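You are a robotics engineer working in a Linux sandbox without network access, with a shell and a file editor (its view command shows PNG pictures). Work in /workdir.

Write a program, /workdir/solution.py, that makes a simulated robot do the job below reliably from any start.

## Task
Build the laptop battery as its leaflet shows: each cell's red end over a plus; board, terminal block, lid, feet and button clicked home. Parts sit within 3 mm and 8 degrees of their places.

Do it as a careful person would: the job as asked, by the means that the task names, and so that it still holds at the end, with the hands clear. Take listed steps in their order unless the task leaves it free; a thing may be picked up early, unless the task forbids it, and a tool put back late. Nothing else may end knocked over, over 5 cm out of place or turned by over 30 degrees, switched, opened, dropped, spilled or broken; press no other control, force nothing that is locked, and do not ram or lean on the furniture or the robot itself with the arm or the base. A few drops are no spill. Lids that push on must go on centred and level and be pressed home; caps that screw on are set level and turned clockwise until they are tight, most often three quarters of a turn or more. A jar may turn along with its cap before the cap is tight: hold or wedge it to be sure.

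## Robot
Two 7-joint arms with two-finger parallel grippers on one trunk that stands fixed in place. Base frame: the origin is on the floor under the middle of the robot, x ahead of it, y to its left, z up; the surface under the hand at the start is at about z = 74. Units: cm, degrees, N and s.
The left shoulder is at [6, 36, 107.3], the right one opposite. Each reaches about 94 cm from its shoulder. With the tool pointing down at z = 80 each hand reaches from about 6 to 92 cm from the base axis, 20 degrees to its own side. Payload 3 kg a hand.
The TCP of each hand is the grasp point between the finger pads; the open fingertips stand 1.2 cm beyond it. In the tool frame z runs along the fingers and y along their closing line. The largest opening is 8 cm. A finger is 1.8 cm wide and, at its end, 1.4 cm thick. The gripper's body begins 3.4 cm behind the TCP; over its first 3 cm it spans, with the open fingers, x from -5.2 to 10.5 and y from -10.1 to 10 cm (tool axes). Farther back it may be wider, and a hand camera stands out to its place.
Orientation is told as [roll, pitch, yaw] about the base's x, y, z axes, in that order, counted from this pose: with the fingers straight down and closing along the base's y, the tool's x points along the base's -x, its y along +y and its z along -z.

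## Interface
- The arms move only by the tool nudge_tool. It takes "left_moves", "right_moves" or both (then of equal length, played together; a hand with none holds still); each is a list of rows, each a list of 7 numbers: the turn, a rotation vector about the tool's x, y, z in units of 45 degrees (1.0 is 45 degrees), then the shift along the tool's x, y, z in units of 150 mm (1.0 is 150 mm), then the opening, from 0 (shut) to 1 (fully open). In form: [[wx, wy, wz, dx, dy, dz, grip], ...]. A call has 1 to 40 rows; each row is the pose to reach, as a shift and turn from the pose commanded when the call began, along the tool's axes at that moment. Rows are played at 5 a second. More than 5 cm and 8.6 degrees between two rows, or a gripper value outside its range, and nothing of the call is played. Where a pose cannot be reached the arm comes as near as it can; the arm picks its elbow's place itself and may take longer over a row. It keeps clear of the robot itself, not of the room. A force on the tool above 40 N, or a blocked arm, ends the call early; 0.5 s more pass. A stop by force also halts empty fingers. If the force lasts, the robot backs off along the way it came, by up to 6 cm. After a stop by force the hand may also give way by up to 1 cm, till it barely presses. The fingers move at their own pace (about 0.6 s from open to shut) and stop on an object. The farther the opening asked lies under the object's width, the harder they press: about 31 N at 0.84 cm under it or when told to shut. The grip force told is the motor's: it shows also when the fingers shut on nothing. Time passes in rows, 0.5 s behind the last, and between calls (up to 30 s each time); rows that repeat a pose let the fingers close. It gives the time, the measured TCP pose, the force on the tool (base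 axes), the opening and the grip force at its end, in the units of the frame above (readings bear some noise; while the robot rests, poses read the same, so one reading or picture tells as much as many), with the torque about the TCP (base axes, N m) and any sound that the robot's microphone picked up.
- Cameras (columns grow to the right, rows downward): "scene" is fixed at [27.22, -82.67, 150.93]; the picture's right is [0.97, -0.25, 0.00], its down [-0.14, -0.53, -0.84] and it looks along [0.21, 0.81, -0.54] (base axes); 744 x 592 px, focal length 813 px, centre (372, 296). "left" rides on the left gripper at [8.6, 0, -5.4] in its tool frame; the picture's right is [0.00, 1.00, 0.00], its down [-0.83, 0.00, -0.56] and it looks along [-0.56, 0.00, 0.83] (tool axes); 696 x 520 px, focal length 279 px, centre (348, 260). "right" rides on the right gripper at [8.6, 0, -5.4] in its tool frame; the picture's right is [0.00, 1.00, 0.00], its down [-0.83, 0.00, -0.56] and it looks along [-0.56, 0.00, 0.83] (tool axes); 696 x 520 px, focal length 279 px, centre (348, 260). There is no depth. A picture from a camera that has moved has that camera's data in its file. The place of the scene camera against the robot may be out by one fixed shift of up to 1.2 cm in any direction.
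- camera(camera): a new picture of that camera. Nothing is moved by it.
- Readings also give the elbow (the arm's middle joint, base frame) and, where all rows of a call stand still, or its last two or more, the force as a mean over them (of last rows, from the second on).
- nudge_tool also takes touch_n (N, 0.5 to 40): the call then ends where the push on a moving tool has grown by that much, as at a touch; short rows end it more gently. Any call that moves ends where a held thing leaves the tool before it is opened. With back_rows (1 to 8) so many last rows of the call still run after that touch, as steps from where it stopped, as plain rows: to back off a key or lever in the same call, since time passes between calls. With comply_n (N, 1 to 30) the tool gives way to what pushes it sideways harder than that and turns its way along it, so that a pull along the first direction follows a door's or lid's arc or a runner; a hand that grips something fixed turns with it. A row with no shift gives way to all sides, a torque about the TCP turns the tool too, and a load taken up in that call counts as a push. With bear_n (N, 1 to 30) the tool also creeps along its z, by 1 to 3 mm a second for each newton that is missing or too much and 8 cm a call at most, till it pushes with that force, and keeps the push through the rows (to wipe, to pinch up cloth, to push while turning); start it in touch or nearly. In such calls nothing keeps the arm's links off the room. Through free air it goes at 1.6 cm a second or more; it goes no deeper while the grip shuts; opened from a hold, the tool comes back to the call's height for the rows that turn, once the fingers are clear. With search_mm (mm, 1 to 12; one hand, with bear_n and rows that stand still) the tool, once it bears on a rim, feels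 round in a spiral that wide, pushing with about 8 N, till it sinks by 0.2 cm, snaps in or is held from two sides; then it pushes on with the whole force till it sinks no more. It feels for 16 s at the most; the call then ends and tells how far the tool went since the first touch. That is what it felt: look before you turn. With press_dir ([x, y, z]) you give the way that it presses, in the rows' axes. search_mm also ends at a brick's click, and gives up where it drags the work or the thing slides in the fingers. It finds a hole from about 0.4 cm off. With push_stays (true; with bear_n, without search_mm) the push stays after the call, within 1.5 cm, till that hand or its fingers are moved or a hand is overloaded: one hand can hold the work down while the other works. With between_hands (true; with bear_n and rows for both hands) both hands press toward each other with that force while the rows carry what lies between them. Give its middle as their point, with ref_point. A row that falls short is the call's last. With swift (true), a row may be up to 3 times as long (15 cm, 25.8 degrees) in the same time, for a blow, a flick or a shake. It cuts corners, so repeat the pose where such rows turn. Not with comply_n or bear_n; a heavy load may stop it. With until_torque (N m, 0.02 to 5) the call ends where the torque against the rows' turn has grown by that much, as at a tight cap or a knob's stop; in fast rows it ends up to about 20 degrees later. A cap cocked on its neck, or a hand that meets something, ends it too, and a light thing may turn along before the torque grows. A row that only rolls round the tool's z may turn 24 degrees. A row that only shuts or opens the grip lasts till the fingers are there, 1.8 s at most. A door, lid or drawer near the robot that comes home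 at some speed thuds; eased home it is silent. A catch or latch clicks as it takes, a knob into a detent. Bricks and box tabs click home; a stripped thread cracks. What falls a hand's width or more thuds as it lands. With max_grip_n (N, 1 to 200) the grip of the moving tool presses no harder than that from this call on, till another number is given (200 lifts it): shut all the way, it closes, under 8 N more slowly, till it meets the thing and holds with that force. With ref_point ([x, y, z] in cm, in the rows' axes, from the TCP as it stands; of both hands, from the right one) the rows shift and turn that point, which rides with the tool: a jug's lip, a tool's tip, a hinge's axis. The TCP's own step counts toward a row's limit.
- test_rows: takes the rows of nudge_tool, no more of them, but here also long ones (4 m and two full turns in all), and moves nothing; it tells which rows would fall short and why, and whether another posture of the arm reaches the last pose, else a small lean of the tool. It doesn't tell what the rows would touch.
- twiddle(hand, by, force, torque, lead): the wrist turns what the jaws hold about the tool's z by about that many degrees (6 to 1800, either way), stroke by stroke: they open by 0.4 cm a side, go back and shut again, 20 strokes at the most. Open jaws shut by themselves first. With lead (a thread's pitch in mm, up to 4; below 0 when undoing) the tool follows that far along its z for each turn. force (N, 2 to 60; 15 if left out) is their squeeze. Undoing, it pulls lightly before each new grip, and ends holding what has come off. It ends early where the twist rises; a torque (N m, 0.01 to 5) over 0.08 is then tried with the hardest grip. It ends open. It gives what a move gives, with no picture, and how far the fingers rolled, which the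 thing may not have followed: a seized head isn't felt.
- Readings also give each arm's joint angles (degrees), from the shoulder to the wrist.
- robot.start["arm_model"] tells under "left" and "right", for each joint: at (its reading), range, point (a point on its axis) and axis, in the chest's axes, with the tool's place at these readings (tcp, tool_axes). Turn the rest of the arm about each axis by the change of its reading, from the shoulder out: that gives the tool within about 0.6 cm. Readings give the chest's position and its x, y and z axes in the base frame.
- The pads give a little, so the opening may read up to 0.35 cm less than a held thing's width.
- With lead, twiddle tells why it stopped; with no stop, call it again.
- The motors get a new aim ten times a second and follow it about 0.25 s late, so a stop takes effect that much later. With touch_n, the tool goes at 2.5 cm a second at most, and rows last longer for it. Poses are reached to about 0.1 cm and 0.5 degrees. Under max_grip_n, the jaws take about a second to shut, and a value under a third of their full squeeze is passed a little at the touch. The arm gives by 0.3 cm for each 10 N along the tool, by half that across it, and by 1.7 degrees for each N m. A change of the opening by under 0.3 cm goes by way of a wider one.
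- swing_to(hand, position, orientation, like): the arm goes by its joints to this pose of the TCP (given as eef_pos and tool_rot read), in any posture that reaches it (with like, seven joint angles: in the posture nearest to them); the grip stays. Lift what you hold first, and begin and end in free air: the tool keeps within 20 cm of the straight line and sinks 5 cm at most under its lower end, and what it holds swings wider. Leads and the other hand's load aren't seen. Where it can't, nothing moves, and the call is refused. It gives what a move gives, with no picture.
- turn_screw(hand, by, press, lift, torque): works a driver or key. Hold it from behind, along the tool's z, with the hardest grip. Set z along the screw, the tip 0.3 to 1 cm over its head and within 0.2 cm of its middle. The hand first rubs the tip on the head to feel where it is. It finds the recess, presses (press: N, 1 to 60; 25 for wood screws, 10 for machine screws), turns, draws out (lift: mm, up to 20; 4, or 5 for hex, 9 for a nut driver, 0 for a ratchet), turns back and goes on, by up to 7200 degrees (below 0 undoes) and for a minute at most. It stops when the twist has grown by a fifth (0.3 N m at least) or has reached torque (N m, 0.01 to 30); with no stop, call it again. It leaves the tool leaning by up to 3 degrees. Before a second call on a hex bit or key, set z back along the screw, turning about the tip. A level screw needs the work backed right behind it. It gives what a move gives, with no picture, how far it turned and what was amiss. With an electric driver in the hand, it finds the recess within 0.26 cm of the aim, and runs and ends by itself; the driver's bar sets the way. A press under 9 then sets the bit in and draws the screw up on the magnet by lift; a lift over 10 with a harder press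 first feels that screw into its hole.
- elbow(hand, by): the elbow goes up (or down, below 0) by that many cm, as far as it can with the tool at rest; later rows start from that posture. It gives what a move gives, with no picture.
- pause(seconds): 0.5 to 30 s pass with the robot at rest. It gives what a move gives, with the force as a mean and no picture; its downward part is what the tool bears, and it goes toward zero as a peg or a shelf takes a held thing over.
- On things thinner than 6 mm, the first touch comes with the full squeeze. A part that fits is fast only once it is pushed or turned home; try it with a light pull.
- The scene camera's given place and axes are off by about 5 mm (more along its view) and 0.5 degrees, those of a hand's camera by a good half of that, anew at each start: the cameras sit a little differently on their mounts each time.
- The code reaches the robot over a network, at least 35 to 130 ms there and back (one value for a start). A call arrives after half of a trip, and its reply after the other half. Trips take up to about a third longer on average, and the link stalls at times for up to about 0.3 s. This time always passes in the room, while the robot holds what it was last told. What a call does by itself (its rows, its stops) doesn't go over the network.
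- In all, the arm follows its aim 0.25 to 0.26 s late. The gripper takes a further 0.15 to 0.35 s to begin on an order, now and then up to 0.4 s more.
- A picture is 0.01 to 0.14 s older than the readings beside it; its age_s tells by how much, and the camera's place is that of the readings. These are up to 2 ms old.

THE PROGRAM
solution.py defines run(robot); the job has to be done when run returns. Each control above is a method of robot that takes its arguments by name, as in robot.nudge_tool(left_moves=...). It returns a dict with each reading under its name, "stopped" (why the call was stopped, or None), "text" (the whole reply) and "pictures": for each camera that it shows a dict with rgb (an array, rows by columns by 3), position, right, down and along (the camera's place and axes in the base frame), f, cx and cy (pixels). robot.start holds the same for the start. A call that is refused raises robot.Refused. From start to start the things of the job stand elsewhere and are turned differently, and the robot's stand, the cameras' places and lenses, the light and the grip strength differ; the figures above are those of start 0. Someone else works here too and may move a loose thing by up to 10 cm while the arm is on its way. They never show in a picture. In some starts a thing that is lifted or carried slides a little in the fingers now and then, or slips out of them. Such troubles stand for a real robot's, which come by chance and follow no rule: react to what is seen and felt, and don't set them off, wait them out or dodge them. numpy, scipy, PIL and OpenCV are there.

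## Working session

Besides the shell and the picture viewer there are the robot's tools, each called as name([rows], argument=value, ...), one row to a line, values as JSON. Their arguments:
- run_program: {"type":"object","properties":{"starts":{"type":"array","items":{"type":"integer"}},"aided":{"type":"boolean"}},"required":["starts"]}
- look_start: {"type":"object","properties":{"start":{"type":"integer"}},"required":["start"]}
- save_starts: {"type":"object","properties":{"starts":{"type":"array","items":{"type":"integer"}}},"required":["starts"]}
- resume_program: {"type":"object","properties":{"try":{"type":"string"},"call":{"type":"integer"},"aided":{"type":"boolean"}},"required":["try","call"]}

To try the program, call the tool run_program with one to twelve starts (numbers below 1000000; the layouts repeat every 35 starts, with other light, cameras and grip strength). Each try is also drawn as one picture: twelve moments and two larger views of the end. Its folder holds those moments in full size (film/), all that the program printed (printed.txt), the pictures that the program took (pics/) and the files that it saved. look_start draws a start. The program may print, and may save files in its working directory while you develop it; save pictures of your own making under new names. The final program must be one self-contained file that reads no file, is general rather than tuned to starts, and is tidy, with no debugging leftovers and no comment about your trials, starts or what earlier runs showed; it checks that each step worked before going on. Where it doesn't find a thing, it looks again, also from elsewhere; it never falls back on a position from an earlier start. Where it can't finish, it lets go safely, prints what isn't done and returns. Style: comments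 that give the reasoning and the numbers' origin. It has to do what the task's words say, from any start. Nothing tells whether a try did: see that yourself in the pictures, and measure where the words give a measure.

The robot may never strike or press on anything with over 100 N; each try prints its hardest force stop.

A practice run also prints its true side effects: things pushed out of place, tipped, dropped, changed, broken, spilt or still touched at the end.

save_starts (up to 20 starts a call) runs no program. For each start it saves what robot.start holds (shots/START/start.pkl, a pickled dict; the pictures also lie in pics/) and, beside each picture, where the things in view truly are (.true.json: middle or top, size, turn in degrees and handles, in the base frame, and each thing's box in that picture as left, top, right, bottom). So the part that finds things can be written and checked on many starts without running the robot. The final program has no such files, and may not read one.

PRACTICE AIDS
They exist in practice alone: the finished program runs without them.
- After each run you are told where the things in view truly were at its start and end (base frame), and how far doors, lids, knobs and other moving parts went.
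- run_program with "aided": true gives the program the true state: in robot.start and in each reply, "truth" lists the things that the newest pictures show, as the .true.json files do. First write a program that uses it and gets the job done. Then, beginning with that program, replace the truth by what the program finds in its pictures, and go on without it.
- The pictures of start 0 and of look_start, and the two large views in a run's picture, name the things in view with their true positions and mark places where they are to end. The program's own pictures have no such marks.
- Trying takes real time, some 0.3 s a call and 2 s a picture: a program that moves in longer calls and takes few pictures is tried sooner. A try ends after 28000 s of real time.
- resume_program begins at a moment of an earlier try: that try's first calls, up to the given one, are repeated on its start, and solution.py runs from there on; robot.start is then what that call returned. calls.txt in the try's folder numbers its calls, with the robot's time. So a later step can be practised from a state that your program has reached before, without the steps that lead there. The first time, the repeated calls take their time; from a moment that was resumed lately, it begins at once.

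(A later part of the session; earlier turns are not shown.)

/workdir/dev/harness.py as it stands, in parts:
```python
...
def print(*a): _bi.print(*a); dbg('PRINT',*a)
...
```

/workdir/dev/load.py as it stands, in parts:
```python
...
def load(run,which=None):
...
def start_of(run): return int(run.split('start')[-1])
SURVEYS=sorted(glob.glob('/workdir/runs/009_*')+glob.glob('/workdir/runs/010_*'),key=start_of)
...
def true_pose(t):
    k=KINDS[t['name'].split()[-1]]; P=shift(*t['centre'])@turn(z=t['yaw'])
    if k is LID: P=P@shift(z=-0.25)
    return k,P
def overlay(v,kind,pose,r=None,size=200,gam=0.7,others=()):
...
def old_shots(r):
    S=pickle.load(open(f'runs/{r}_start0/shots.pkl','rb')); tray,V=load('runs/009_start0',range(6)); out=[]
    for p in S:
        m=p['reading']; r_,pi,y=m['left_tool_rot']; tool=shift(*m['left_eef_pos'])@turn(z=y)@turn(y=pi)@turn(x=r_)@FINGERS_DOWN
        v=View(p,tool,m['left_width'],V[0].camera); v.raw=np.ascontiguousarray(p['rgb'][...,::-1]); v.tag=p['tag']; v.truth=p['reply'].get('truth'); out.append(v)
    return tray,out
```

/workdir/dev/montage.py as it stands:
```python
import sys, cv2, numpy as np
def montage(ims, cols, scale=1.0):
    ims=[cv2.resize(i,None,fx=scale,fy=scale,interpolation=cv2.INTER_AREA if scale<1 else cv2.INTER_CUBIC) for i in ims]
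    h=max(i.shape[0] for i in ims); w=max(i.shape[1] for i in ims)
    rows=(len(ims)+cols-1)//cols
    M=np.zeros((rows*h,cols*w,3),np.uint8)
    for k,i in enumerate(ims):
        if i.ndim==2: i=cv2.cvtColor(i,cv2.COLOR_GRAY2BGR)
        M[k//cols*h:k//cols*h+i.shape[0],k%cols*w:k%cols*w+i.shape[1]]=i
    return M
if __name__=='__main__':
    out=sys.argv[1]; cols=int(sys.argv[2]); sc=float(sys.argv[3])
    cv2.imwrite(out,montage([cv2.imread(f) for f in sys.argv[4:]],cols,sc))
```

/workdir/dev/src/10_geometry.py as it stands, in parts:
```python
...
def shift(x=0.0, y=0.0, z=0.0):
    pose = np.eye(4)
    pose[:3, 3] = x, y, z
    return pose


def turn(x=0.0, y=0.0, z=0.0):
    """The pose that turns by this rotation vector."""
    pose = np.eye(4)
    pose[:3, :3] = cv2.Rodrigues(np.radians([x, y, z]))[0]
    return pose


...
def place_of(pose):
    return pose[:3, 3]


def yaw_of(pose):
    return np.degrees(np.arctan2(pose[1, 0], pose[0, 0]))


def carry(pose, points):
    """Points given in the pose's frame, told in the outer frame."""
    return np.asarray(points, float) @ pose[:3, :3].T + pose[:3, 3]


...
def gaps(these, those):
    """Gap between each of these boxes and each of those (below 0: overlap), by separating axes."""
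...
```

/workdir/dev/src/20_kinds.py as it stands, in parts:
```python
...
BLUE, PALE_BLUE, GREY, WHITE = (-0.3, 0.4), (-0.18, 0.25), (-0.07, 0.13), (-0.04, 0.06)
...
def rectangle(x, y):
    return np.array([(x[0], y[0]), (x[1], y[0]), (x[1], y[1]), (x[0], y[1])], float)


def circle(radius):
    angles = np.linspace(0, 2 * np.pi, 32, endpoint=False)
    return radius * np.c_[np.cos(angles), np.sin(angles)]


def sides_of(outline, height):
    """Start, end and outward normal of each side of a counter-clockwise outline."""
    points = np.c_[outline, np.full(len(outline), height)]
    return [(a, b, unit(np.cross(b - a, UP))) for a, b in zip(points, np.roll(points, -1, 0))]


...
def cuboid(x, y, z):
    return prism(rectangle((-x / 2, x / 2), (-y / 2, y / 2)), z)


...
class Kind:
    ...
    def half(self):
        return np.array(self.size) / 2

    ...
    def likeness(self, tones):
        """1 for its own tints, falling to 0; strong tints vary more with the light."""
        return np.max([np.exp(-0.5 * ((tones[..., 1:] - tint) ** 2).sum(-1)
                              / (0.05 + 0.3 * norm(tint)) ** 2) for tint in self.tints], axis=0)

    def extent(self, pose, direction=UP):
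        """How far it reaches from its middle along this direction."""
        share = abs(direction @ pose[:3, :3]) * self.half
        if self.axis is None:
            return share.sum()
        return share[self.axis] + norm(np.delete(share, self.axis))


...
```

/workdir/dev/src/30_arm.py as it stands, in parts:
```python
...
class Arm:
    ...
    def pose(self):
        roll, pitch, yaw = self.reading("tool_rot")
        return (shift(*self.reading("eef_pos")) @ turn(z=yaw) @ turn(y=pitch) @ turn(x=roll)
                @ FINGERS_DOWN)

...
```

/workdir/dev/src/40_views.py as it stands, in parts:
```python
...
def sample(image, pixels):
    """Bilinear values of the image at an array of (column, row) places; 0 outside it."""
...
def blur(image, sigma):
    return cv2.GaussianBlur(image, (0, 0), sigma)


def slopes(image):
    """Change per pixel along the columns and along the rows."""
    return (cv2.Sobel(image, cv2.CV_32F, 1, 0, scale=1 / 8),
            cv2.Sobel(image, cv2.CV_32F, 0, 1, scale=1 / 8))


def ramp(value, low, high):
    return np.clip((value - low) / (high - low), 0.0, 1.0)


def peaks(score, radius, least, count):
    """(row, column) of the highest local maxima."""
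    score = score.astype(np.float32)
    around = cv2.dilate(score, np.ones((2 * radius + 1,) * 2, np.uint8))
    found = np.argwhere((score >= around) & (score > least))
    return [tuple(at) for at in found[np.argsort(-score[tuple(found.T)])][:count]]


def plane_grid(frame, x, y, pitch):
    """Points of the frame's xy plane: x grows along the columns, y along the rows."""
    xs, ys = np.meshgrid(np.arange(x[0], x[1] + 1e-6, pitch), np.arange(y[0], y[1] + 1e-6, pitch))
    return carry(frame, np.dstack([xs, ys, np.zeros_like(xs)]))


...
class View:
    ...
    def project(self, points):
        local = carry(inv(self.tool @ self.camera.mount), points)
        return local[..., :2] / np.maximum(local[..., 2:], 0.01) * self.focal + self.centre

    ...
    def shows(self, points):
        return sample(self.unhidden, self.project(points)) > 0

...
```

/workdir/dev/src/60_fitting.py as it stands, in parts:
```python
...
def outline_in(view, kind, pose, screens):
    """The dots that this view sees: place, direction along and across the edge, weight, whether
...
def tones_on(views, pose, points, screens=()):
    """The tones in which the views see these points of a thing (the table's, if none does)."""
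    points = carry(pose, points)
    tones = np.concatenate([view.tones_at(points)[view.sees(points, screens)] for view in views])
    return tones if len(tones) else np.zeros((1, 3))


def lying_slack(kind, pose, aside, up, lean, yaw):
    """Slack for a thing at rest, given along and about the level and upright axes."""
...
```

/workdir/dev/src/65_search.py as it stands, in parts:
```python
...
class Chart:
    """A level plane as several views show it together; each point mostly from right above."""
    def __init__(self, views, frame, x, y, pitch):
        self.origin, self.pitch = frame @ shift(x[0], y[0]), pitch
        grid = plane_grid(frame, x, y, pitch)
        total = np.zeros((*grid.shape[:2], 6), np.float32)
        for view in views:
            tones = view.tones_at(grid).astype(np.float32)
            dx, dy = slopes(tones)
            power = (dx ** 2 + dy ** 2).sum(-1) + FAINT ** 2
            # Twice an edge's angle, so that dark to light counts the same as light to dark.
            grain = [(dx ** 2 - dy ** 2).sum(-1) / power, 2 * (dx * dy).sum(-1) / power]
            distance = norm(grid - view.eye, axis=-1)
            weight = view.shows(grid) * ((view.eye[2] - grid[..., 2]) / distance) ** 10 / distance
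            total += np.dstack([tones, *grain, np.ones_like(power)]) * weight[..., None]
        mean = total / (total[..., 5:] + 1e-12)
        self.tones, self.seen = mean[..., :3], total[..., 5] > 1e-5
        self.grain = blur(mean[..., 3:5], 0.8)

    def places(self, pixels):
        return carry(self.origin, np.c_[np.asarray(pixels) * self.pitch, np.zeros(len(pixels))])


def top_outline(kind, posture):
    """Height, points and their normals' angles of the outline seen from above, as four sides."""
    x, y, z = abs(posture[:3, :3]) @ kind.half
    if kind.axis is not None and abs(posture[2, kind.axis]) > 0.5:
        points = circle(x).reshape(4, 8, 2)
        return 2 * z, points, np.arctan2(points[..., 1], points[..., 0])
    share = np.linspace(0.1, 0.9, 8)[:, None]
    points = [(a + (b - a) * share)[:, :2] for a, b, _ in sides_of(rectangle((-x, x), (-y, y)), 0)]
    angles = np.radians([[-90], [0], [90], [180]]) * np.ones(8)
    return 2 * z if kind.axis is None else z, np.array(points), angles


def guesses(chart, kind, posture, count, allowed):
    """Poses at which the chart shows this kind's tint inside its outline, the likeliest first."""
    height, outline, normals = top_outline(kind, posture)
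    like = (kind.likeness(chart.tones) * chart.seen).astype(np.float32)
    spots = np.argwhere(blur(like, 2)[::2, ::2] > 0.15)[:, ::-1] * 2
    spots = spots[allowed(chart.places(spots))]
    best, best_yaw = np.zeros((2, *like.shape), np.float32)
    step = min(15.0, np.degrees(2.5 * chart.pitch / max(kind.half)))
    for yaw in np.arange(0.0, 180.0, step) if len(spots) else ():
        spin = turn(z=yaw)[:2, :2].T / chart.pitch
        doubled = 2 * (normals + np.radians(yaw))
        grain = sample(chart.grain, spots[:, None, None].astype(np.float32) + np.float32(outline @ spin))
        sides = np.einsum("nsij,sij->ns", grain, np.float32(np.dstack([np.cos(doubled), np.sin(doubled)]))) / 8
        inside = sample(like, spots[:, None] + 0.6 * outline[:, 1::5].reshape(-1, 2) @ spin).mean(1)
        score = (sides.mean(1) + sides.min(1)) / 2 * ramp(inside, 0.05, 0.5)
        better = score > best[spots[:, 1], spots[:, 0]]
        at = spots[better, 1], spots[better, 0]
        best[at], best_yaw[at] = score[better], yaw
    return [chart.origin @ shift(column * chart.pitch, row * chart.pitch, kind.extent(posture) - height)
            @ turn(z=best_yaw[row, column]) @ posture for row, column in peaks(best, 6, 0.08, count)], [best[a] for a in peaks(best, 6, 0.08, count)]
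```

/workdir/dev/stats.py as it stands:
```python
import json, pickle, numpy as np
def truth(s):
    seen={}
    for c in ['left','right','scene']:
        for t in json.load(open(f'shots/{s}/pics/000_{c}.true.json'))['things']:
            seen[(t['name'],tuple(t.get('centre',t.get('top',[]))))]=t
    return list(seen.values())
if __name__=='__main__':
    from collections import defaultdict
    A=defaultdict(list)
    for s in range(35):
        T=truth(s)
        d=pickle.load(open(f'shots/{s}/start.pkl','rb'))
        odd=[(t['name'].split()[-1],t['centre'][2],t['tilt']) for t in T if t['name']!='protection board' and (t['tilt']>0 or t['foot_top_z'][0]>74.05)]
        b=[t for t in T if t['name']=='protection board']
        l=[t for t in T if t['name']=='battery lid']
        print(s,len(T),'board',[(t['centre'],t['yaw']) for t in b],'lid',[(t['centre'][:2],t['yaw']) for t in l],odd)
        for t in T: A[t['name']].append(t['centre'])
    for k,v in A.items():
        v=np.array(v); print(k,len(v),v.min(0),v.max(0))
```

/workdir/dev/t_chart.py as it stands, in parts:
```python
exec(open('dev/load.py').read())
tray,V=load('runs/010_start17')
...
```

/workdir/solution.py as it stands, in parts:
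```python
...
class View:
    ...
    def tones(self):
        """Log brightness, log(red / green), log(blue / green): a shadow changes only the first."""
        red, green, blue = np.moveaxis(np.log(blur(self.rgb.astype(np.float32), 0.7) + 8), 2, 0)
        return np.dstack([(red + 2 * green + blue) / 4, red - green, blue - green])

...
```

View /workdir/out/a.png

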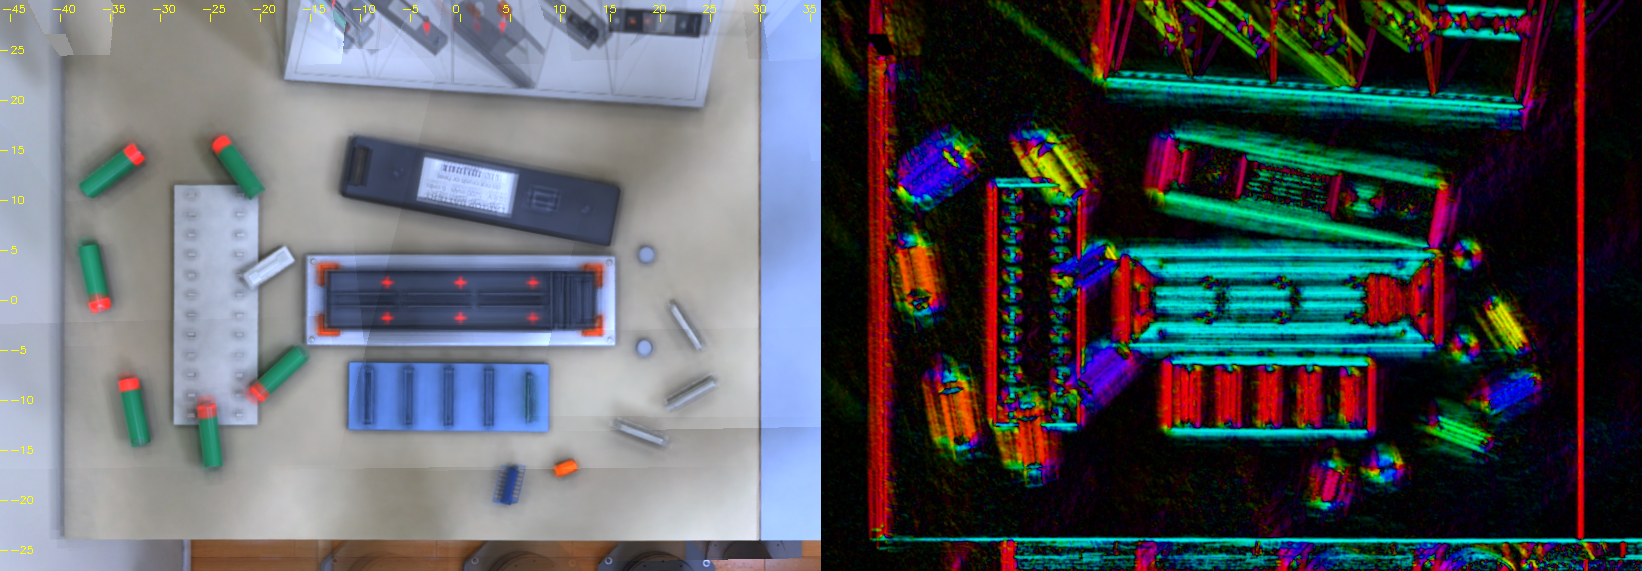

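```bash
cd /workdir && python - <<'E'
p='/workdir/dev/src/65_search.py'
s=open(p).read()
s=s.replace('''            dx, dy = slopes(tones)
''','''            dx, dy = slopes(tones - 0.7 * blur(tones, 3))  # which takes out soft shadows
''').replace('''            power = (dx ** 2 + dy ** 2).sum(-1) + FAINT ** 2
''','''            power = (dx ** 2 + dy ** 2).sum(-1)
            power += 0.5 * blur(power, 3) + (FAINT / 2) ** 2
''')
open(p,'w').write(s)
E
cat > dev/t_guess.py <<'E'
exec(open('dev/load.py').read())
for run in SURVEYS:
    tray,V=load(run); s=start_of(run); T=[(*true_pose(t),t) for t in truth(s)]
    def allowed(p):
        u,v,_=carry(inv(tray),p).T
        return (u>-40)&(u<35)&(v>-24)&((abs(u)>15)|(abs(v)>4))&((v<19)|(abs(u)>27))
    line='%2d'%s; t0=time.time(); charts={}
    for k,po in ((PLATE,0),(PLATE,1),(CELL,0),(BOARD,0),(BLOCK,0),(LID,0),(FOOT,0),(BUTTON,0)):
        posture=k.postures[po]; h=round(top_outline(k,posture)[0]+(0.5 if k is BOARD else .3 if po else 0),1); pitch=.25 if k is LID else .1
        mine=[(P,t) for kk,P,t in T if kk is k and (t['tilt']>30)==bool(po)]
        if not mine: continue
        c=Chart(V,tray@shift(z=h),(-42,36),(-25,30),pitch)
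        G,sc=guesses(c,k,posture,40,allowed)
        line+=' |'+k.name.split()[-1]+('F' if po else '')
        used=set()
        for P,t in mine:
            hit=[i for i,g in enumerate(G) if norm((place_of(g)-place_of(P))[:2])<0.5]
            used|={i for i,g in enumerate(G) if norm((place_of(g)-place_of(P))[:2])<max(k.half)+.5}
            line+=' %d:%.2f'%(hit[0],sc[hit[0]]) if hit else ' MISS'
        line+=' (%.2f)'%max([0]+[x for i,x in enumerate(sc) if i not in used])
    print(line.replace('0.','.'),round(time.time()-t0),flush=True)
E
python dev/t_guess.py
```

```text
 0 |plate 4:.31 0:.32 3:.31 2:.31 (.32) |cell 1:.45 2:.40 3:.34 4:.34 MISS 5:.29 (.00) |board 14:.08 (.25) |block 0:.20 (.00) |lid 0:.48 (.26) |foot 0:.55 1:.46 (.21) |button 0:.50 (.00) 11
 1 |plate 2:.30 4:.25 3:.27 16:.13 (.32) |cell MISS 2:.39 3:.36 0:.45 5:.33 1:.40 (.00) |board MISS (.18) |block 0:.29 (.00) |lid 0:.53 (.20) |foot 1:.46 0:.52 (.20) |button 0:.43 (.00) 11
 2 |plate 3:.28 1:.31 0:.32 7:.21 (.29) |cell 5:.21 4:.29 0:.43 3:.37 1:.38 (.37) |board MISS (.23) |block 0:.39 (.00) |lid 0:.54 (.21) |foot 1:.48 0:.53 (.22) |button 0:.43 (.00) 11
 3 |plate 1:.36 0:.36 4:.26 7:.25 (.30) |cell 4:.27 1:.37 0:.41 2:.32 8:.19 7:.19 (.00) |board 18:.10 (.25) |block 0:.35 (.00) |lid 0:.50 (.17) |foot 0:.49 1:.49 (.21) |button 0:.36 (.00) 11
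 5 |plate 9:.15 7:.18 4:.22 0:.29 (.29) |cell 2:.43 6:.32 0:.47 5:.33 3:.36 1:.43 (.00) |board MISS (.25) |block 0:.42 (.00) |lid 0:.47 (.18) |foot 1:.52 0:.53 (.19) |button 0:.49 (.00) 11
 8 |plate 0:.42 2:.33 3:.32 (.33) |plateF 0:.48 (.25) |cell 7:.29 6:.33 0:.48 4:.36 2:.39 3:.39 (.00) |board MISS (.20) |block 0:.26 (.09) |lid 0:.58 (.18) |foot 0:.53 1:.52 (.22) |button 0:.47 (.00) 14
 9 |plate 5:.26 4:.28 2:.31 8:.22 (.33) |cell 1:.40 3:.37 0:.41 2:.39 MISS (.27) |board MISS (.21) |block 0:.24 (.00) |lid 0:.52 (.16) |foot 0:.54 1:.50 (.28) |button 0:.46 (.00) 11
10 |plate 1:.33 7:.21 4:.27 0:.35 (.30) |cell 4:.28 0:.42 3:.36 2:.39 1:.41 MISS (.00) |board 11:.10 (.20) |block 0:.37 (.00) |lid 0:.52 (.20) |foot 1:.46 0:.46 (.20) |button 0:.53 (.00) 11
12 |plate 3:.28 0:.34 1:.31 (.30) |plateF 0:.41 (.25) |cell 3:.35 4:.33 6:.30 2:.40 0:.43 (.42) |board 20:.09 (.22) |block 0:.31 (.08) |lid 0:.51 (.17) |foot 0:.50 1:.46 (.22) |button 0:.41 (.00) 14
17 |plate 1:.29 0:.39 3:.28 (.28) |plateF 0:.50 (.24) |cell 5:.30 3:.32 2:.35 4:.31 1:.39 0:.41 (.00) |board MISS (.25) |block 0:.32 (.08) |lid 0:.49 (.15) |foot 0:.55 1:.49 (.24) |button 0:.46 (.00) 14
21 |plate 0:.29 1:.29 5:.28 (.29) |plateF 0:.49 (.26) |cell 4:.32 0:.42 5:.30 6:.27 3:.39 2:.39 (.00) |board 15:.10 (.22) |block 0:.35 (.10) |lid 0:.57 (.17) |foot 1:.46 0:.52 (.22) |button 0:.48 (.00) 14
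25 |plate 1:.30 0:.37 5:.28 (.29) |plateF 0:.47 (.25) |cell 0:.44 4:.35 5:.26 2:.41 3:.37 (.41) |board 14:.09 (.22) |block 0:.45 (.00) |lid 0:.47 (.23) |foot 0:.50 1:.50 (.24) |button 0:.51 (.00) 15
31 |plate 1:.31 3:.30 0:.33 (.30) |plateF 0:.48 (.29) |cell 4:.36 0:.43 6:.33 1:.42 3:.38 7:.28 (.00) |board MISS (.20) |block 0:.35 (.11) |lid 0:.56 (.20) |foot 1:.50 0:.56 (.22) |button 0:.54 (.00) 15
```

```bash
cd /workdir && python - <<'E'
p='/workdir/dev/src/65_search.py'
s=open(p).read()
s=s[:s.index('def top_outline')]+'''def top_outline(kind, posture):
    """The outline seen from above, as four sides: its height, points and outward normals."""
    x, y, z = abs(posture[:3, :3]) @ kind.half
    if kind.axis is not None and abs(posture[2, kind.axis]) > 0.5:
        return 2 * z, circle(x).reshape(4, 8, 2), circle(1.0).reshape(4, 8, 2)
    share = np.linspace(0.1, 0.9, 8)[:, None]
    sides = sides_of(rectangle((-x, x), (-y, y)), 0)
    points = np.array([a + (b - a) * share for a, b, _ in sides])
    normals = np.array([[out] * len(share) for _, _, out in sides])
    return 2 * z if kind.axis is None else z, points[..., :2], normals[..., :2]


def outline_matches(chart, kind, posture, allowed, count):
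    """(place, yaw) where the chart shows this outline with the kind's tint in it, the best first."""
    _, outline, normals = top_outline(kind, posture)
    like = (kind.likeness(chart.tones) * chart.seen).astype(np.float32)
    spots = np.argwhere(blur(like, 1.5)[::2, ::2] > 0.12)[:, ::-1] * 2
    spots = spots[allowed(chart.places(spots))]
    best, best_yaw = np.zeros((2, *like.shape), np.float32)

    def around(image, points, yaw):
        offsets = np.float32(points @ turn(z=yaw)[:2, :2].T / chart.pitch)
        return sample(image, np.float32(spots)[:, None, None] + offsets)

    # One step of the yaw moves the outline's ends by 2.5 pixels.
    for yaw in np.arange(0.0, 180.0, min(15.0, np.degrees(2.5 * chart.pitch / max(kind.half)))):
        doubled = 2 * (np.arctan2(normals[..., 1], normals[..., 0]) + np.radians(yaw))
        wanted = np.float32(np.dstack([np.cos(doubled), np.sin(doubled)]))
        sides = np.einsum("nsij,sij->ns", around(chart.grain, outline, yaw), wanted) / 8
        inside = around(like, 0.7 * outline[:, 1::5], yaw).mean((1, 2))
        outside = around(like, (outline + 4 * chart.pitch * normals)[:, 1::5], yaw).mean((1, 2))
        score = (sides.mean(1) + sides.min(1)) / 2 * ramp(inside, 0.05, 0.5) + 0.3 * (inside - outside)
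        better = score > best[spots[:, 1], spots[:, 0]]
        at = spots[better, 1], spots[better, 0]
        best[at], best_yaw[at] = score[better], yaw
    return [(chart.places([at[::-1]])[0], best_yaw[at]) for at in peaks(best, 7, 0.1, count)]


def nearest_views(views, place, count=5):
    showing = [view for view in views if view.shows(place[None])[0]]
    return sorted(showing, key=lambda view: norm((view.eye - place) * [1, 1, 0.5]))[:count]


def right_way_round(kind, pose, views, screens=()):
    """Of the poses with this same outline, the one whose marks lie where the views see them."""
    def tone(twin, points):
        return np.mean(tones_on(views, pose @ twin, np.array(points), screens), axis=0)

    if kind is CELL:
        return pose @ max(HALF_TURNS, key=lambda twin: tone(twin, [(2.2, 0, 0), (2.8, 0, 0)])[1])
    if kind is LID:  # the white label reaches farther towards the window
        label_end = [(x, y, LID_TOP) for x in (4.0, 4.7, 5.4) for y in (-1.5, 0, 1.5)]
        return pose @ max(HALF_TURNS, key=lambda twin: tone(twin, label_end)[0])
    return pose


def refit(kind, guess, views, aside=0.3, screens=()):
    """The part at rest near this pose; it may stand on something or lean a little."""
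    lean = 2.0 if max(kind.size) > 10 else 7.0
    guess = right_way_round(kind, guess, views, screens)
    return fit(kind, guess, views, lying_slack(kind, guess, aside, 0.3, lean, lean / 2), screens)


class Search:
    """A search of one area of the table, given by its spans in the frame, in some views."""

    def __init__(self, views, frame, x, y):
        self.views, self.frame, self.spans = views, frame, (x, y)
        self.charts = {}

    def chart(self, height, pitch):
        key = round(height * 2) / 2, pitch
        if key not in self.charts:
            self.charts[key] = Chart(self.views, self.frame @ shift(z=key[0]), *self.spans, pitch)
        return self.charts[key]

    def find(self, kind, allowed, count=1, postures=None, floor=0.0):
        """Possible things of this kind at allowed places, the likeliest first."""
        found = []
        for posture in postures or kind.postures:
            chart = self.chart(floor + top_outline(kind, posture)[0], 0.25 if max(kind.size) > 10 else 0.1)
            for place, yaw in outline_matches(chart, kind, posture, allowed, 4 + 4 * count):
                guess = shift(*place) @ turn(z=yaw_of(self.frame) + yaw) @ posture
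                guess[2, 3] = self.frame[2, 3] + floor + kind.extent(posture)
                views = nearest_views(self.views, place)
                if views:
                    found.append(refit(kind, guess, views))
        distinct = []
        for part in sorted(found, key=lambda part: -part.score):
            if not distinct or gaps([part.solid], [other.solid for other in distinct]).min() > -0.15:
                distinct.append(part)
        return distinct


'''
open(p,'w').write(s)
E
cat > dev/t_guess.py <<'E'
exec(open('dev/load.py').read())
ims=[]
for run in SURVEYS[int(sys.argv[1])::2]:
    tray,V=load(run); s=start_of(run); T=[(*true_pose(t),t) for t in truth(s)]
    def allowed(p):
        u,v,_=carry(inv(tray),p).T
        return (u>-40)&(u<35)&(v>-24)&((abs(u)>15)|(abs(v)>4))&((v<19)|(abs(u)>27))
    line='%2d'%s; t0=time.time(); S=Search(V,tray,(-42,36),(-25,30))
    for k in (PLATE,CELL,BOARD,BLOCK,LID,FOOT,BUTTON):
        mine=[(P,t) for kk,P,t in T if kk is k]
        al=allowed if k is not BOARD else (lambda p:norm(p-place_of(mine[0][0]),axis=1)<6)
        G=S.find(k,al,len(mine),None if k is PLATE else (UPRIGHT,),0.5 if k is BOARD else 0.1)
        line+=' |'+k.name.split()[-1]
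        used=set()
        for P,t in mine:
            hit=[i for i,g in enumerate(G) if norm(g.place-place_of(P))<0.3]
            used|=set(hit)
            line+=' %.2f'%(G[hit[0]].score) if hit else ' MISS'
            if not hit:
                g=min(G,key=lambda g:norm(g.place-place_of(P))); print(s,t,carry(inv(tray),place_of(P)).round(1),g.place.round(2),g.score)
                ims+=[overlay(v,k,g.pose if norm(g.place-place_of(P))<3 else P) for v in nearest_views(V,place_of(P),2)]
        line+=' (%.2f)'%max([0]+[g.score for i,g in enumerate(G) if i not in used])
        for i,g in enumerate(G):
            if i not in used and g.score>.36: ims+=[overlay(v,k,g.pose) for v in nearest_views(V,g.place,1)]
    for k in (STAND,REST):
        G=S.find(k,allowed); line+=' |%s %s %.2f'%(k.name[-4:],carry(inv(tray),G[0].place).round(1),G[0].score)
    print(line.replace('0.','.'),round(time.time()-t0),flush=True)
cv2.imwrite('out/%s.png'%'ab'[int(sys.argv[1])],montage(ims[:40],8))
E
export OMP_NUM_THREADS=1 OPENBLAS_NUM_THREADS=1; python dev/t_guess.py 0 > out/0.txt 2>&1 & python dev/t_guess.py 1 > out/1.txt 2>&1; wait; cat out/0.txt out/1.txt
```

```text
 0 |plate .63 .63 .60 .62 (.40) |cell .74 .70 .75 .73 .72 .69 (.00) |board .61 (.00) |block .60 (.00) |lid .81 (.32) |foot .76 .67 (.25) |button .68 (.00) |tand [ -2.9 -12.7   .1] .57 |rest [-24.5  -.5   .2] .78 19
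2 {'name': 'contact plate', 'centre': [47.4, -2.5, 74.9], 'size': [0.5, 5.2, 1.9], 'yaw': -66.0, 'tilt': 0, 'foot_top_z': [74.0, 75.9], 'box': [515, 327, 531, 367]} [ 18.1 -11.3   0.9] [47.51 -2.8  74.94] 0.5990936136629813
Traceback (most recent call last):
  File "/workdir/dev/t_guess.py", line 20, in <module>
    g=min(G,key=lambda g:norm(g.place-place_of(P))); print(s,t,carry(inv(tray),place_of(P)).round(1),g.place.round(2),g.score)
ValueError: min() iterable argument is empty
1 {'name': 'contact plate', 'centre': [61.6, 36.9, 75.5], 'size': [0.5, 5.2, 1.9], 'yaw': 105.0, 'tilt': 4, 'foot_top_z': [74.4, 76.7], 'box': [319, 261, 353, 284]} [-21.3   2.9   1.5] [61.94 37.71 75.17] 0.24236017405236276
1 {'name': 'battery cell', 'centre': [84.0, 36.1, 74.9], 'size': [6.5, 1.8, 1.8], 'yaw': 92.0, 'tilt': 0, 'foot_top_z': [74.0, 75.8], 'box': [466, 240, 491, 267]} [-20.5  25.3   0.9] [72.12 44.62 74.94] 0.7495561078343584
 1 |plate .66 .62 .70 MISS (.39) |cell MISS .74 .73 .75 .73 .76 (.00) |board .63 (.00) |block .69 (.00) |lid .79 (.30) |foot .72 .76 (.25) |button .68 (.00) |tand [ -2.9 -12.6   .1] .60 |rest [-24.5  -.5   .2] .81 19
 3 |plate .71 .66 .72 .61 (.41) |cell .70 .79 .75 .77 .74 .73 (.00) |board .62 (.00) |block .67 (.26) |lid .83 (.35) |foot .75 .72 (.26) |button .65 (.00) |tand [ -2.9 -12.7   .1] .61 |rest [-24.5  -.5   .2] .74 19
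8 {'name': 'contact plate', 'centre': [29.0, 15.1, 74.9], 'size': [0.5, 5.2, 1.9], 'yaw': -175.0, 'tilt': 0, 'foot_top_z': [74.0, 75.9], 'box': [297, 462, 328, 496]} [  0.5 -19.7   0.9] [28.95 15.2  75.91] 0.6365786578216034
 8 |plate .53 .58 .55 MISS (.64) |cell .52 .63 .67 .56 .67 .72 (.00) |board .39 (.00) |block .58 (.00) |lid .71 (.31) |foot .59 .58 (.28) |button .61 (.02) |tand [ -2.9 -12.6   .1] .54 |rest [-24.5  -.5   .3] .75 19
10 |plate .65 .57 .75 .57 (.43) |cell .76 .70 .75 .75 .74 .69 (.00) |board .61 (.00) |block .74 (.00) |lid .84 (.31) |foot .66 .70 (.23) |button .68 (.00) |tand [ -.5 -1.6   .1] .65 |rest [-24.5  -.5   .2] .79 16
Traceback (most recent call last):
  File "/workdir/dev/t_guess.py", line 20, in <module>
    g=min(G,key=lambda g:norm(g.place-place_of(P))); print(s,t,carry(inv(tray),place_of(P)).round(1),g.place.round(2),g.score)
ValueError: min() iterable argument is empty
```

```bash
cd /workdir && python - <<'E'
p='/workdir/dev/src/20_kinds.py'
s=open(p).read()
s=s.rstrip()+'''
LEAFLET = Kind("leaflet", (42.0, 29.7, 0.3), (WHITE,), cuboid(42.0, 29.7, 0.3), (turn(x=64),))


'''
open(p,'w').write(s)
E
cat > dev/t_room.py <<'E'
exec(open('dev/load.py').read())
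def table_spans(chart, frame):
    """Spans of the table top: the first long straight lines left of, right of and before the jig."""
    rows, columns = chart.seen.shape
    x0, y0, _ = carry(inv(frame), place_of(chart.origin))
    x, y = x0 + np.arange(columns) * chart.pitch, y0 + np.arange(rows) * chart.pitch
    across = np.percentile(chart.grain[abs(y) < 20, :, 0], 25, axis=0)
    along = np.percentile(-chart.grain[:, abs(x) < 28, 1], 25, axis=1)
    print('  ',[(round(a,1),round(float(b),2)) for a,b in zip(x.tolist(),across) if b>.06],[(round(a,1),round(float(b),2)) for a,b in zip(y.tolist(),along) if b>.1][-4:])
def find_leaflet(chart, frame, views):
    whiteness = blur(np.float32(np.clip(chart.tones[..., 2], 0, 0.08)), 1.5)
    x = np.linspace(-1, 1, 15) * (LEAFLET.half[0] - 1)
    inside = np.c_[x, np.full(15, 0.7)]
    outside = np.r_[inside[1:-1] * [1, -1], inside[[0, -1]] * [1.1, 1]]
    feet = plane_grid(inv(chart.origin) @ frame, (-25, 25), (8, 29), 0.4)[..., None, :2].reshape(-1, 1, 2)
    def contrast(yaw):
        spin = turn(z=yaw)[:2, :2].T
        return (sample(whiteness, (feet + inside @ spin) / chart.pitch) - sample(whiteness, (feet + outside @ spin) / chart.pitch)).mean(1)
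    yaw = max(np.arange(-25.0, 25.1), key=lambda yaw: contrast(yaw).max())
    foot = chart.origin @ shift(*feet[contrast(yaw).argmax(), 0]) @ turn(z=yaw)
    guess = foot @ LEAFLET.postures[0] @ shift(y=LEAFLET.half[1],z=.15)
    p=fit(LEAFLET, guess, views, lying_slack(LEAFLET, guess, 0.6, 0.2, 1.5, 1.0),reaches=(20,12,8,5))
    b=inv(frame)@p.pose@shift(y=-14.85)
    print('  contrast %.3f'%contrast(yaw).max(),'guess',place_of(inv(frame)@foot).round(1),yaw,'fit',place_of(b).round(2),Rotation.from_matrix(b[:3,:3]).as_euler('xyz',degrees=True).round(1),round(p.support,2))
    return p
ims=[]
for run in SURVEYS:
    tray,V=load(run); print(start_of(run))
    c=Chart(V,tray,(-50,42),(-30,32),0.25)
    table_spans(c,tray); p=find_leaflet(c,tray,V)
    if len(ims)<6:
        for v in (V[0],V[6]):
            im=v.raw.copy()
            for q in v.project(carry(p.pose,outline_in(v,LEAFLET,p.pose,())[0])): cv2.circle(im,tuple(q.round().astype(int).tolist()),1,(255,0,255),-1)
            ims.append(im)
cv2.imwrite('out/a.png',montage(ims,3,.75))
E
python dev/t_room.py
```

```text
0
   [(-42.0, 0.07), (-41.8, 0.17), (-41.5, 0.36), (-41.3, 0.51), (-41.0, 0.44), (-40.8, 0.24), (-40.5, 0.21), (-40.3, 0.3), (-40.0, 0.44), (-39.8, 0.48), (-39.5, 0.48), (-39.3, 0.33), (-39.0, 0.13), (29.2, 0.07), (29.5, 0.25), (29.7, 0.59), (30.0, 0.67), (30.2, 0.62), (30.5, 0.31), (30.7, 0.1)] []
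  contrast 0.061 guess [ 0.2 22.4  0. ] 4.0 fit [-0.05 22.1   0.49] [60.   0.   4.1] 0.87
1
   [(-42.2, 0.12), (-42.0, 0.16), (-41.8, 0.2), (-41.5, 0.32), (-41.2, 0.4), (-41.0, 0.37), (-40.8, 0.42), (-40.5, 0.51), (-40.2, 0.52), (-40.0, 0.45), (-39.8, 0.4), (-39.5, 0.48), (-39.2, 0.38), (-39.0, 0.21), (29.2, 0.06), (29.5, 0.24), (29.8, 0.57), (30.0, 0.63), (30.2, 0.58), (30.5, 0.27), (30.8, 0.07)] []
  contrast 0.054 guess [ 7.  21.6  0. ] -1.0 fit [ 7.01 21.27  0.48] [60.3  0.1 -0.5] 0.85
2
   [(-42.2, 0.12), (-42.0, 0.19), (-41.8, 0.2), (-41.5, 0.26), (-41.2, 0.35), (-41.0, 0.38), (-40.8, 0.51), (-40.5, 0.67), (-40.2, 0.62), (-40.0, 0.46), (-39.8, 0.52), (-39.5, 0.58), (-39.2, 0.47), (-39.0, 0.24), (-38.8, 0.07), (29.2, 0.06), (29.5, 0.24), (29.8, 0.57), (30.0, 0.65), (30.2, 0.6), (30.5, 0.31), (30.8, 0.09)] []
  contrast 0.066 guess [-3.4 17.2  0. ] 1.0 fit [-3.25 17.02  0.47] [60.3 -0.1  0.4] 0.86
3
   [(-42.3, 0.11), (-42.0, 0.17), (-41.8, 0.19), (-41.5, 0.27), (-41.3, 0.33), (-41.0, 0.27), (-40.8, 0.37), (-40.5, 0.62), (-40.3, 0.64), (-40.0, 0.46), (-39.8, 0.5), (-39.5, 0.41), (-39.3, 0.23), (-39.0, 0.09), (29.5, 0.22), (29.7, 0.54), (30.0, 0.61), (30.2, 0.57), (30.5, 0.27), (30.7, 0.07)] []
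  contrast 0.068 guess [ 3.4 22.8  0. ] -2.0 fit [ 3.16 22.66  0.47] [60.2 -0.1 -2.4] 0.88
5
   [(-42.2, 0.12), (-42.0, 0.15), (-41.8, 0.17), (-41.5, 0.26), (-41.2, 0.35), (-41.0, 0.35), (-40.8, 0.5), (-40.5, 0.67), (-40.2, 0.61), (-40.0, 0.44), (-39.8, 0.51), (-39.5, 0.43), (-39.2, 0.3), (-39.0, 0.14), (29.5, 0.24), (29.8, 0.55), (30.0, 0.58), (30.2, 0.55), (30.5, 0.24)] []
  contrast 0.063 guess [-4.2 22.   0. ] 4.0 fit [-4.   21.97  0.52] [59.9 -0.   4.2] 0.9
8
   [(-42.2, 0.1), (-42.0, 0.16), (-41.7, 0.22), (-41.5, 0.39), (-41.2, 0.48), (-41.0, 0.37), (-40.7, 0.26), (-40.5, 0.22), (-40.2, 0.28), (-40.0, 0.39), (-39.7, 0.42), (-39.5, 0.48), (-39.2, 0.4), (-39.0, 0.23), (29.3, 0.09), (29.5, 0.26), (29.8, 0.6), (30.0, 0.68), (30.3, 0.62), (30.5, 0.32), (30.8, 0.1)] []
  contrast 0.056 guess [ 4.6 21.6  0. ] -2.0 fit [ 4.53 21.47  0.45] [60.3  0.  -1.9] 0.76
9
   [(-42.0, 0.1), (-41.8, 0.19), (-41.5, 0.37), (-41.2, 0.53), (-41.0, 0.48), (-40.8, 0.35), (-40.5, 0.25), (-40.2, 0.28), (-40.0, 0.4), (-39.8, 0.44), (-39.5, 0.5), (-39.2, 0.3), (-39.0, 0.12), (-20.0, 0.08), (-19.8, 0.07), (29.2, 0.07), (29.5, 0.24), (29.8, 0.58), (30.0, 0.66), (30.2, 0.6), (30.5, 0.3), (30.8, 0.09)] []
  contrast 0.061 guess [ 1.8 21.6  0. ] -3.0 fit [ 1.87 21.42  0.45] [60.3 -0.1 -3. ] 0.84
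10
   [(-42.3, 0.11), (-42.0, 0.17), (-41.8, 0.19), (-41.5, 0.28), (-41.3, 0.36), (-41.0, 0.31), (-40.8, 0.43), (-40.5, 0.65), (-40.3, 0.65), (-40.0, 0.49), (-39.8, 0.55), (-39.5, 0.43), (-39.3, 0.22), (-39.0, 0.08), (29.2, 0.07), (29.5, 0.24), (29.7, 0.57), (30.0, 0.64), (30.2, 0.59), (30.5, 0.28), (30.7, 0.07)] []
  contrast 0.067 guess [-0.2 18.8  0. ] 5.0 fit [-0.29 18.72  0.49] [60.1  0.   5.3] 0.87
12
   [(-42.0, 0.11), (-41.7, 0.19), (-41.5, 0.35), (-41.2, 0.5), (-41.0, 0.4), (-40.7, 0.27), (-40.5, 0.25), (-40.2, 0.31), (-40.0, 0.37), (-39.7, 0.37), (-39.5, 0.44), (-39.2, 0.29), (-39.0, 0.12), (-19.2, 0.06), (-19.0, 0.1), (-18.7, 0.1), (-18.5, 0.1), (-18.2, 0.08), (29.3, 0.06), (29.5, 0.24), (29.8, 0.55), (30.0, 0.58), (30.3, 0.54), (30.5, 0.23)] []
  contrast 0.062 guess [-10.2  18.8   0. ] -1.0 fit [-10.28  18.48   0.5 ] [59.9  0.1 -1.4] 0.84
17
   [(-42.2, 0.12), (-42.0, 0.17), (-41.7, 0.19), (-41.5, 0.27), (-41.2, 0.35), (-41.0, 0.28), (-40.7, 0.39), (-40.5, 0.64), (-40.2, 0.63), (-40.0, 0.45), (-39.7, 0.49), (-39.5, 0.31), (-39.2, 0.13), (29.3, 0.07), (29.5, 0.24), (29.8, 0.56), (30.0, 0.6), (30.3, 0.55), (30.5, 0.24)] []
  contrast 0.068 guess [ 3.4 20.8  0. ] -4.0 fit [ 3.28 20.75  0.47] [60.3  0.1 -3.6] 0.85
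21
   [(-42.2, 0.12), (-42.0, 0.18), (-41.8, 0.19), (-41.5, 0.28), (-41.2, 0.31), (-41.0, 0.22), (-40.8, 0.35), (-40.5, 0.63), (-40.2, 0.65), (-40.0, 0.46), (-39.8, 0.5), (-39.5, 0.43), (-39.2, 0.27), (-39.0, 0.12), (29.2, 0.06), (29.5, 0.24), (29.8, 0.56), (30.0, 0.6), (30.2, 0.55), (30.5, 0.23)] []
  contrast 0.065 guess [ 5.4 22.4  0. ] 2.0 fit [ 5.29 22.32  0.5 ] [60.1  0.1  2.5] 0.88
25
   [(-42.3, 0.06), (-42.0, 0.12), (-41.8, 0.18), (-41.5, 0.31), (-41.3, 0.46), (-41.0, 0.41), (-40.8, 0.33), (-40.5, 0.23), (-40.3, 0.29), (-40.0, 0.42), (-39.8, 0.43), (-39.5, 0.4), (-39.3, 0.27), (-39.0, 0.16), (-20.0, 0.08), (-19.8, 0.09), (-19.5, 0.07), (-19.3, 0.06), (29.5, 0.24), (29.7, 0.56), (30.0, 0.62), (30.2, 0.58), (30.5, 0.28), (30.7, 0.08)] []
  contrast 0.057 guess [-12.6  21.2   0. ] -1.0 fit [-12.52  21.24   0.5 ] [60.3 -0.1 -1.7] 0.86
31
   [(-42.2, 0.09), (-42.0, 0.15), (-41.7, 0.19), (-41.5, 0.31), (-41.2, 0.38), (-41.0, 0.29), (-40.7, 0.4), (-40.5, 0.63), (-40.2, 0.64), (-40.0, 0.52), (-39.7, 0.56), (-39.5, 0.4), (-39.2, 0.2), (-39.0, 0.06), (29.3, 0.07), (29.5, 0.25), (29.8, 0.58), (30.0, 0.63), (30.3, 0.58), (30.5, 0.25), (30.8, 0.06)] []
  contrast 0.064 guess [-0.2 22.4  0. ] -4.0 fit [-0.5  22.21  0.48] [60.2 -0.1 -4.3] 0.89
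```

View /workdir/out/a.png

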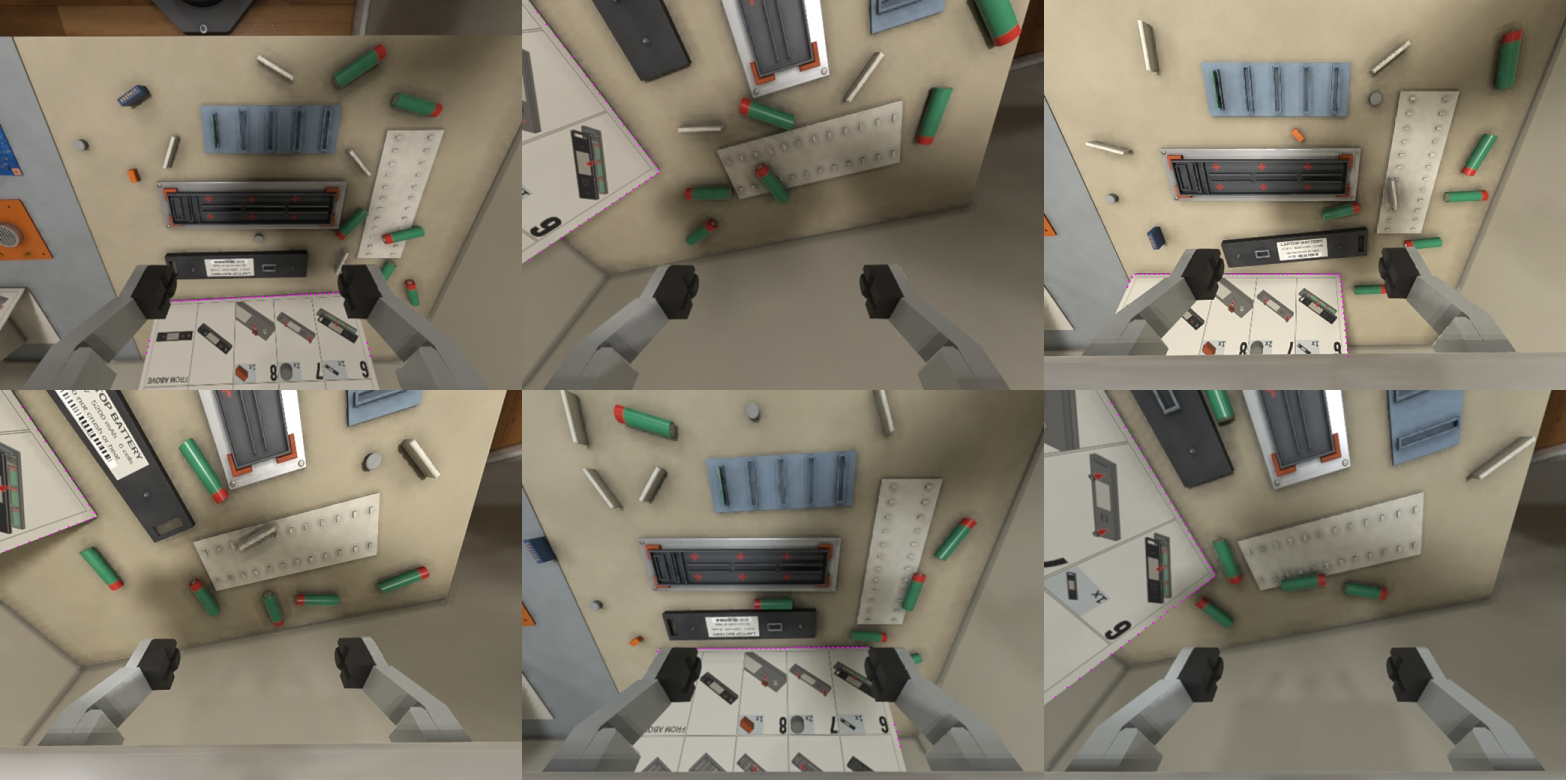

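```bash
cd /workdir && cat > dev/t_chart.py <<'E'
exec(open('dev/load.py').read())
def show(c,x,y,pitch,step,gain=150,sat=1.5):
    T=c.tones; g=T[...,0]-(T[...,1]+T[...,2])/4
    im=np.ascontiguousarray((np.clip(np.exp(np.dstack([g+sat*T[...,2],g,g+sat*T[...,1]]))*gain,0,255)*c.seen[...,None]).astype(np.uint8)[::-1])
    for u in np.arange(np.ceil(x[0]/step)*step,x[1],step): k=int(round((u-x[0])/pitch)); cv2.putText(im,'%g'%u,(k-8,12),0,.35,(0,255,255),1); im[14:22,k]=(0,255,255); im[::12,k]=(0,255,255)
    for v in np.arange(np.ceil(y[0]/step)*step,y[1],step): k=min(len(im)-1,int(round((y[1]-v)/pitch))); cv2.putText(im,'%g'%v,(10,k+3),0,.35,(0,255,255),1); im[k,:8]=(0,255,255); im[k,::12]=(0,255,255)
    return im
if __name__=='__main__':
    ims=[]
    for r in ('runs/010_start21','runs/010_start25','runs/010_start8'):
        tray,V=load(r); x,y=(-50,42),(-30,48); ims.append(show(Chart(V,tray,x,y,.17),x,y,.17,10))
    cv2.imwrite('out/a.png',montage(ims,3))
    tray,S=old_shots('005'); ims=[]
    x,y=(6.5,16),(-4.8,4.8)
    for h in (1.8,2.0):
        acc=0
        for run in SURVEYS[:7]:
            t,V=load(run); acc=acc+Chart(V[1:6]+V[12:16],t@shift(z=h),x,y,.012).tones/7
        c=Chart(V[:1],t,x,y,.012); c.tones=acc; c.seen[:]=True; ims.append(show(c,x,y,.012,1,330,1))
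    cv2.imwrite('out/b.png',montage(ims,2))
E
python dev/t_chart.py
```

```text
(no output)
```

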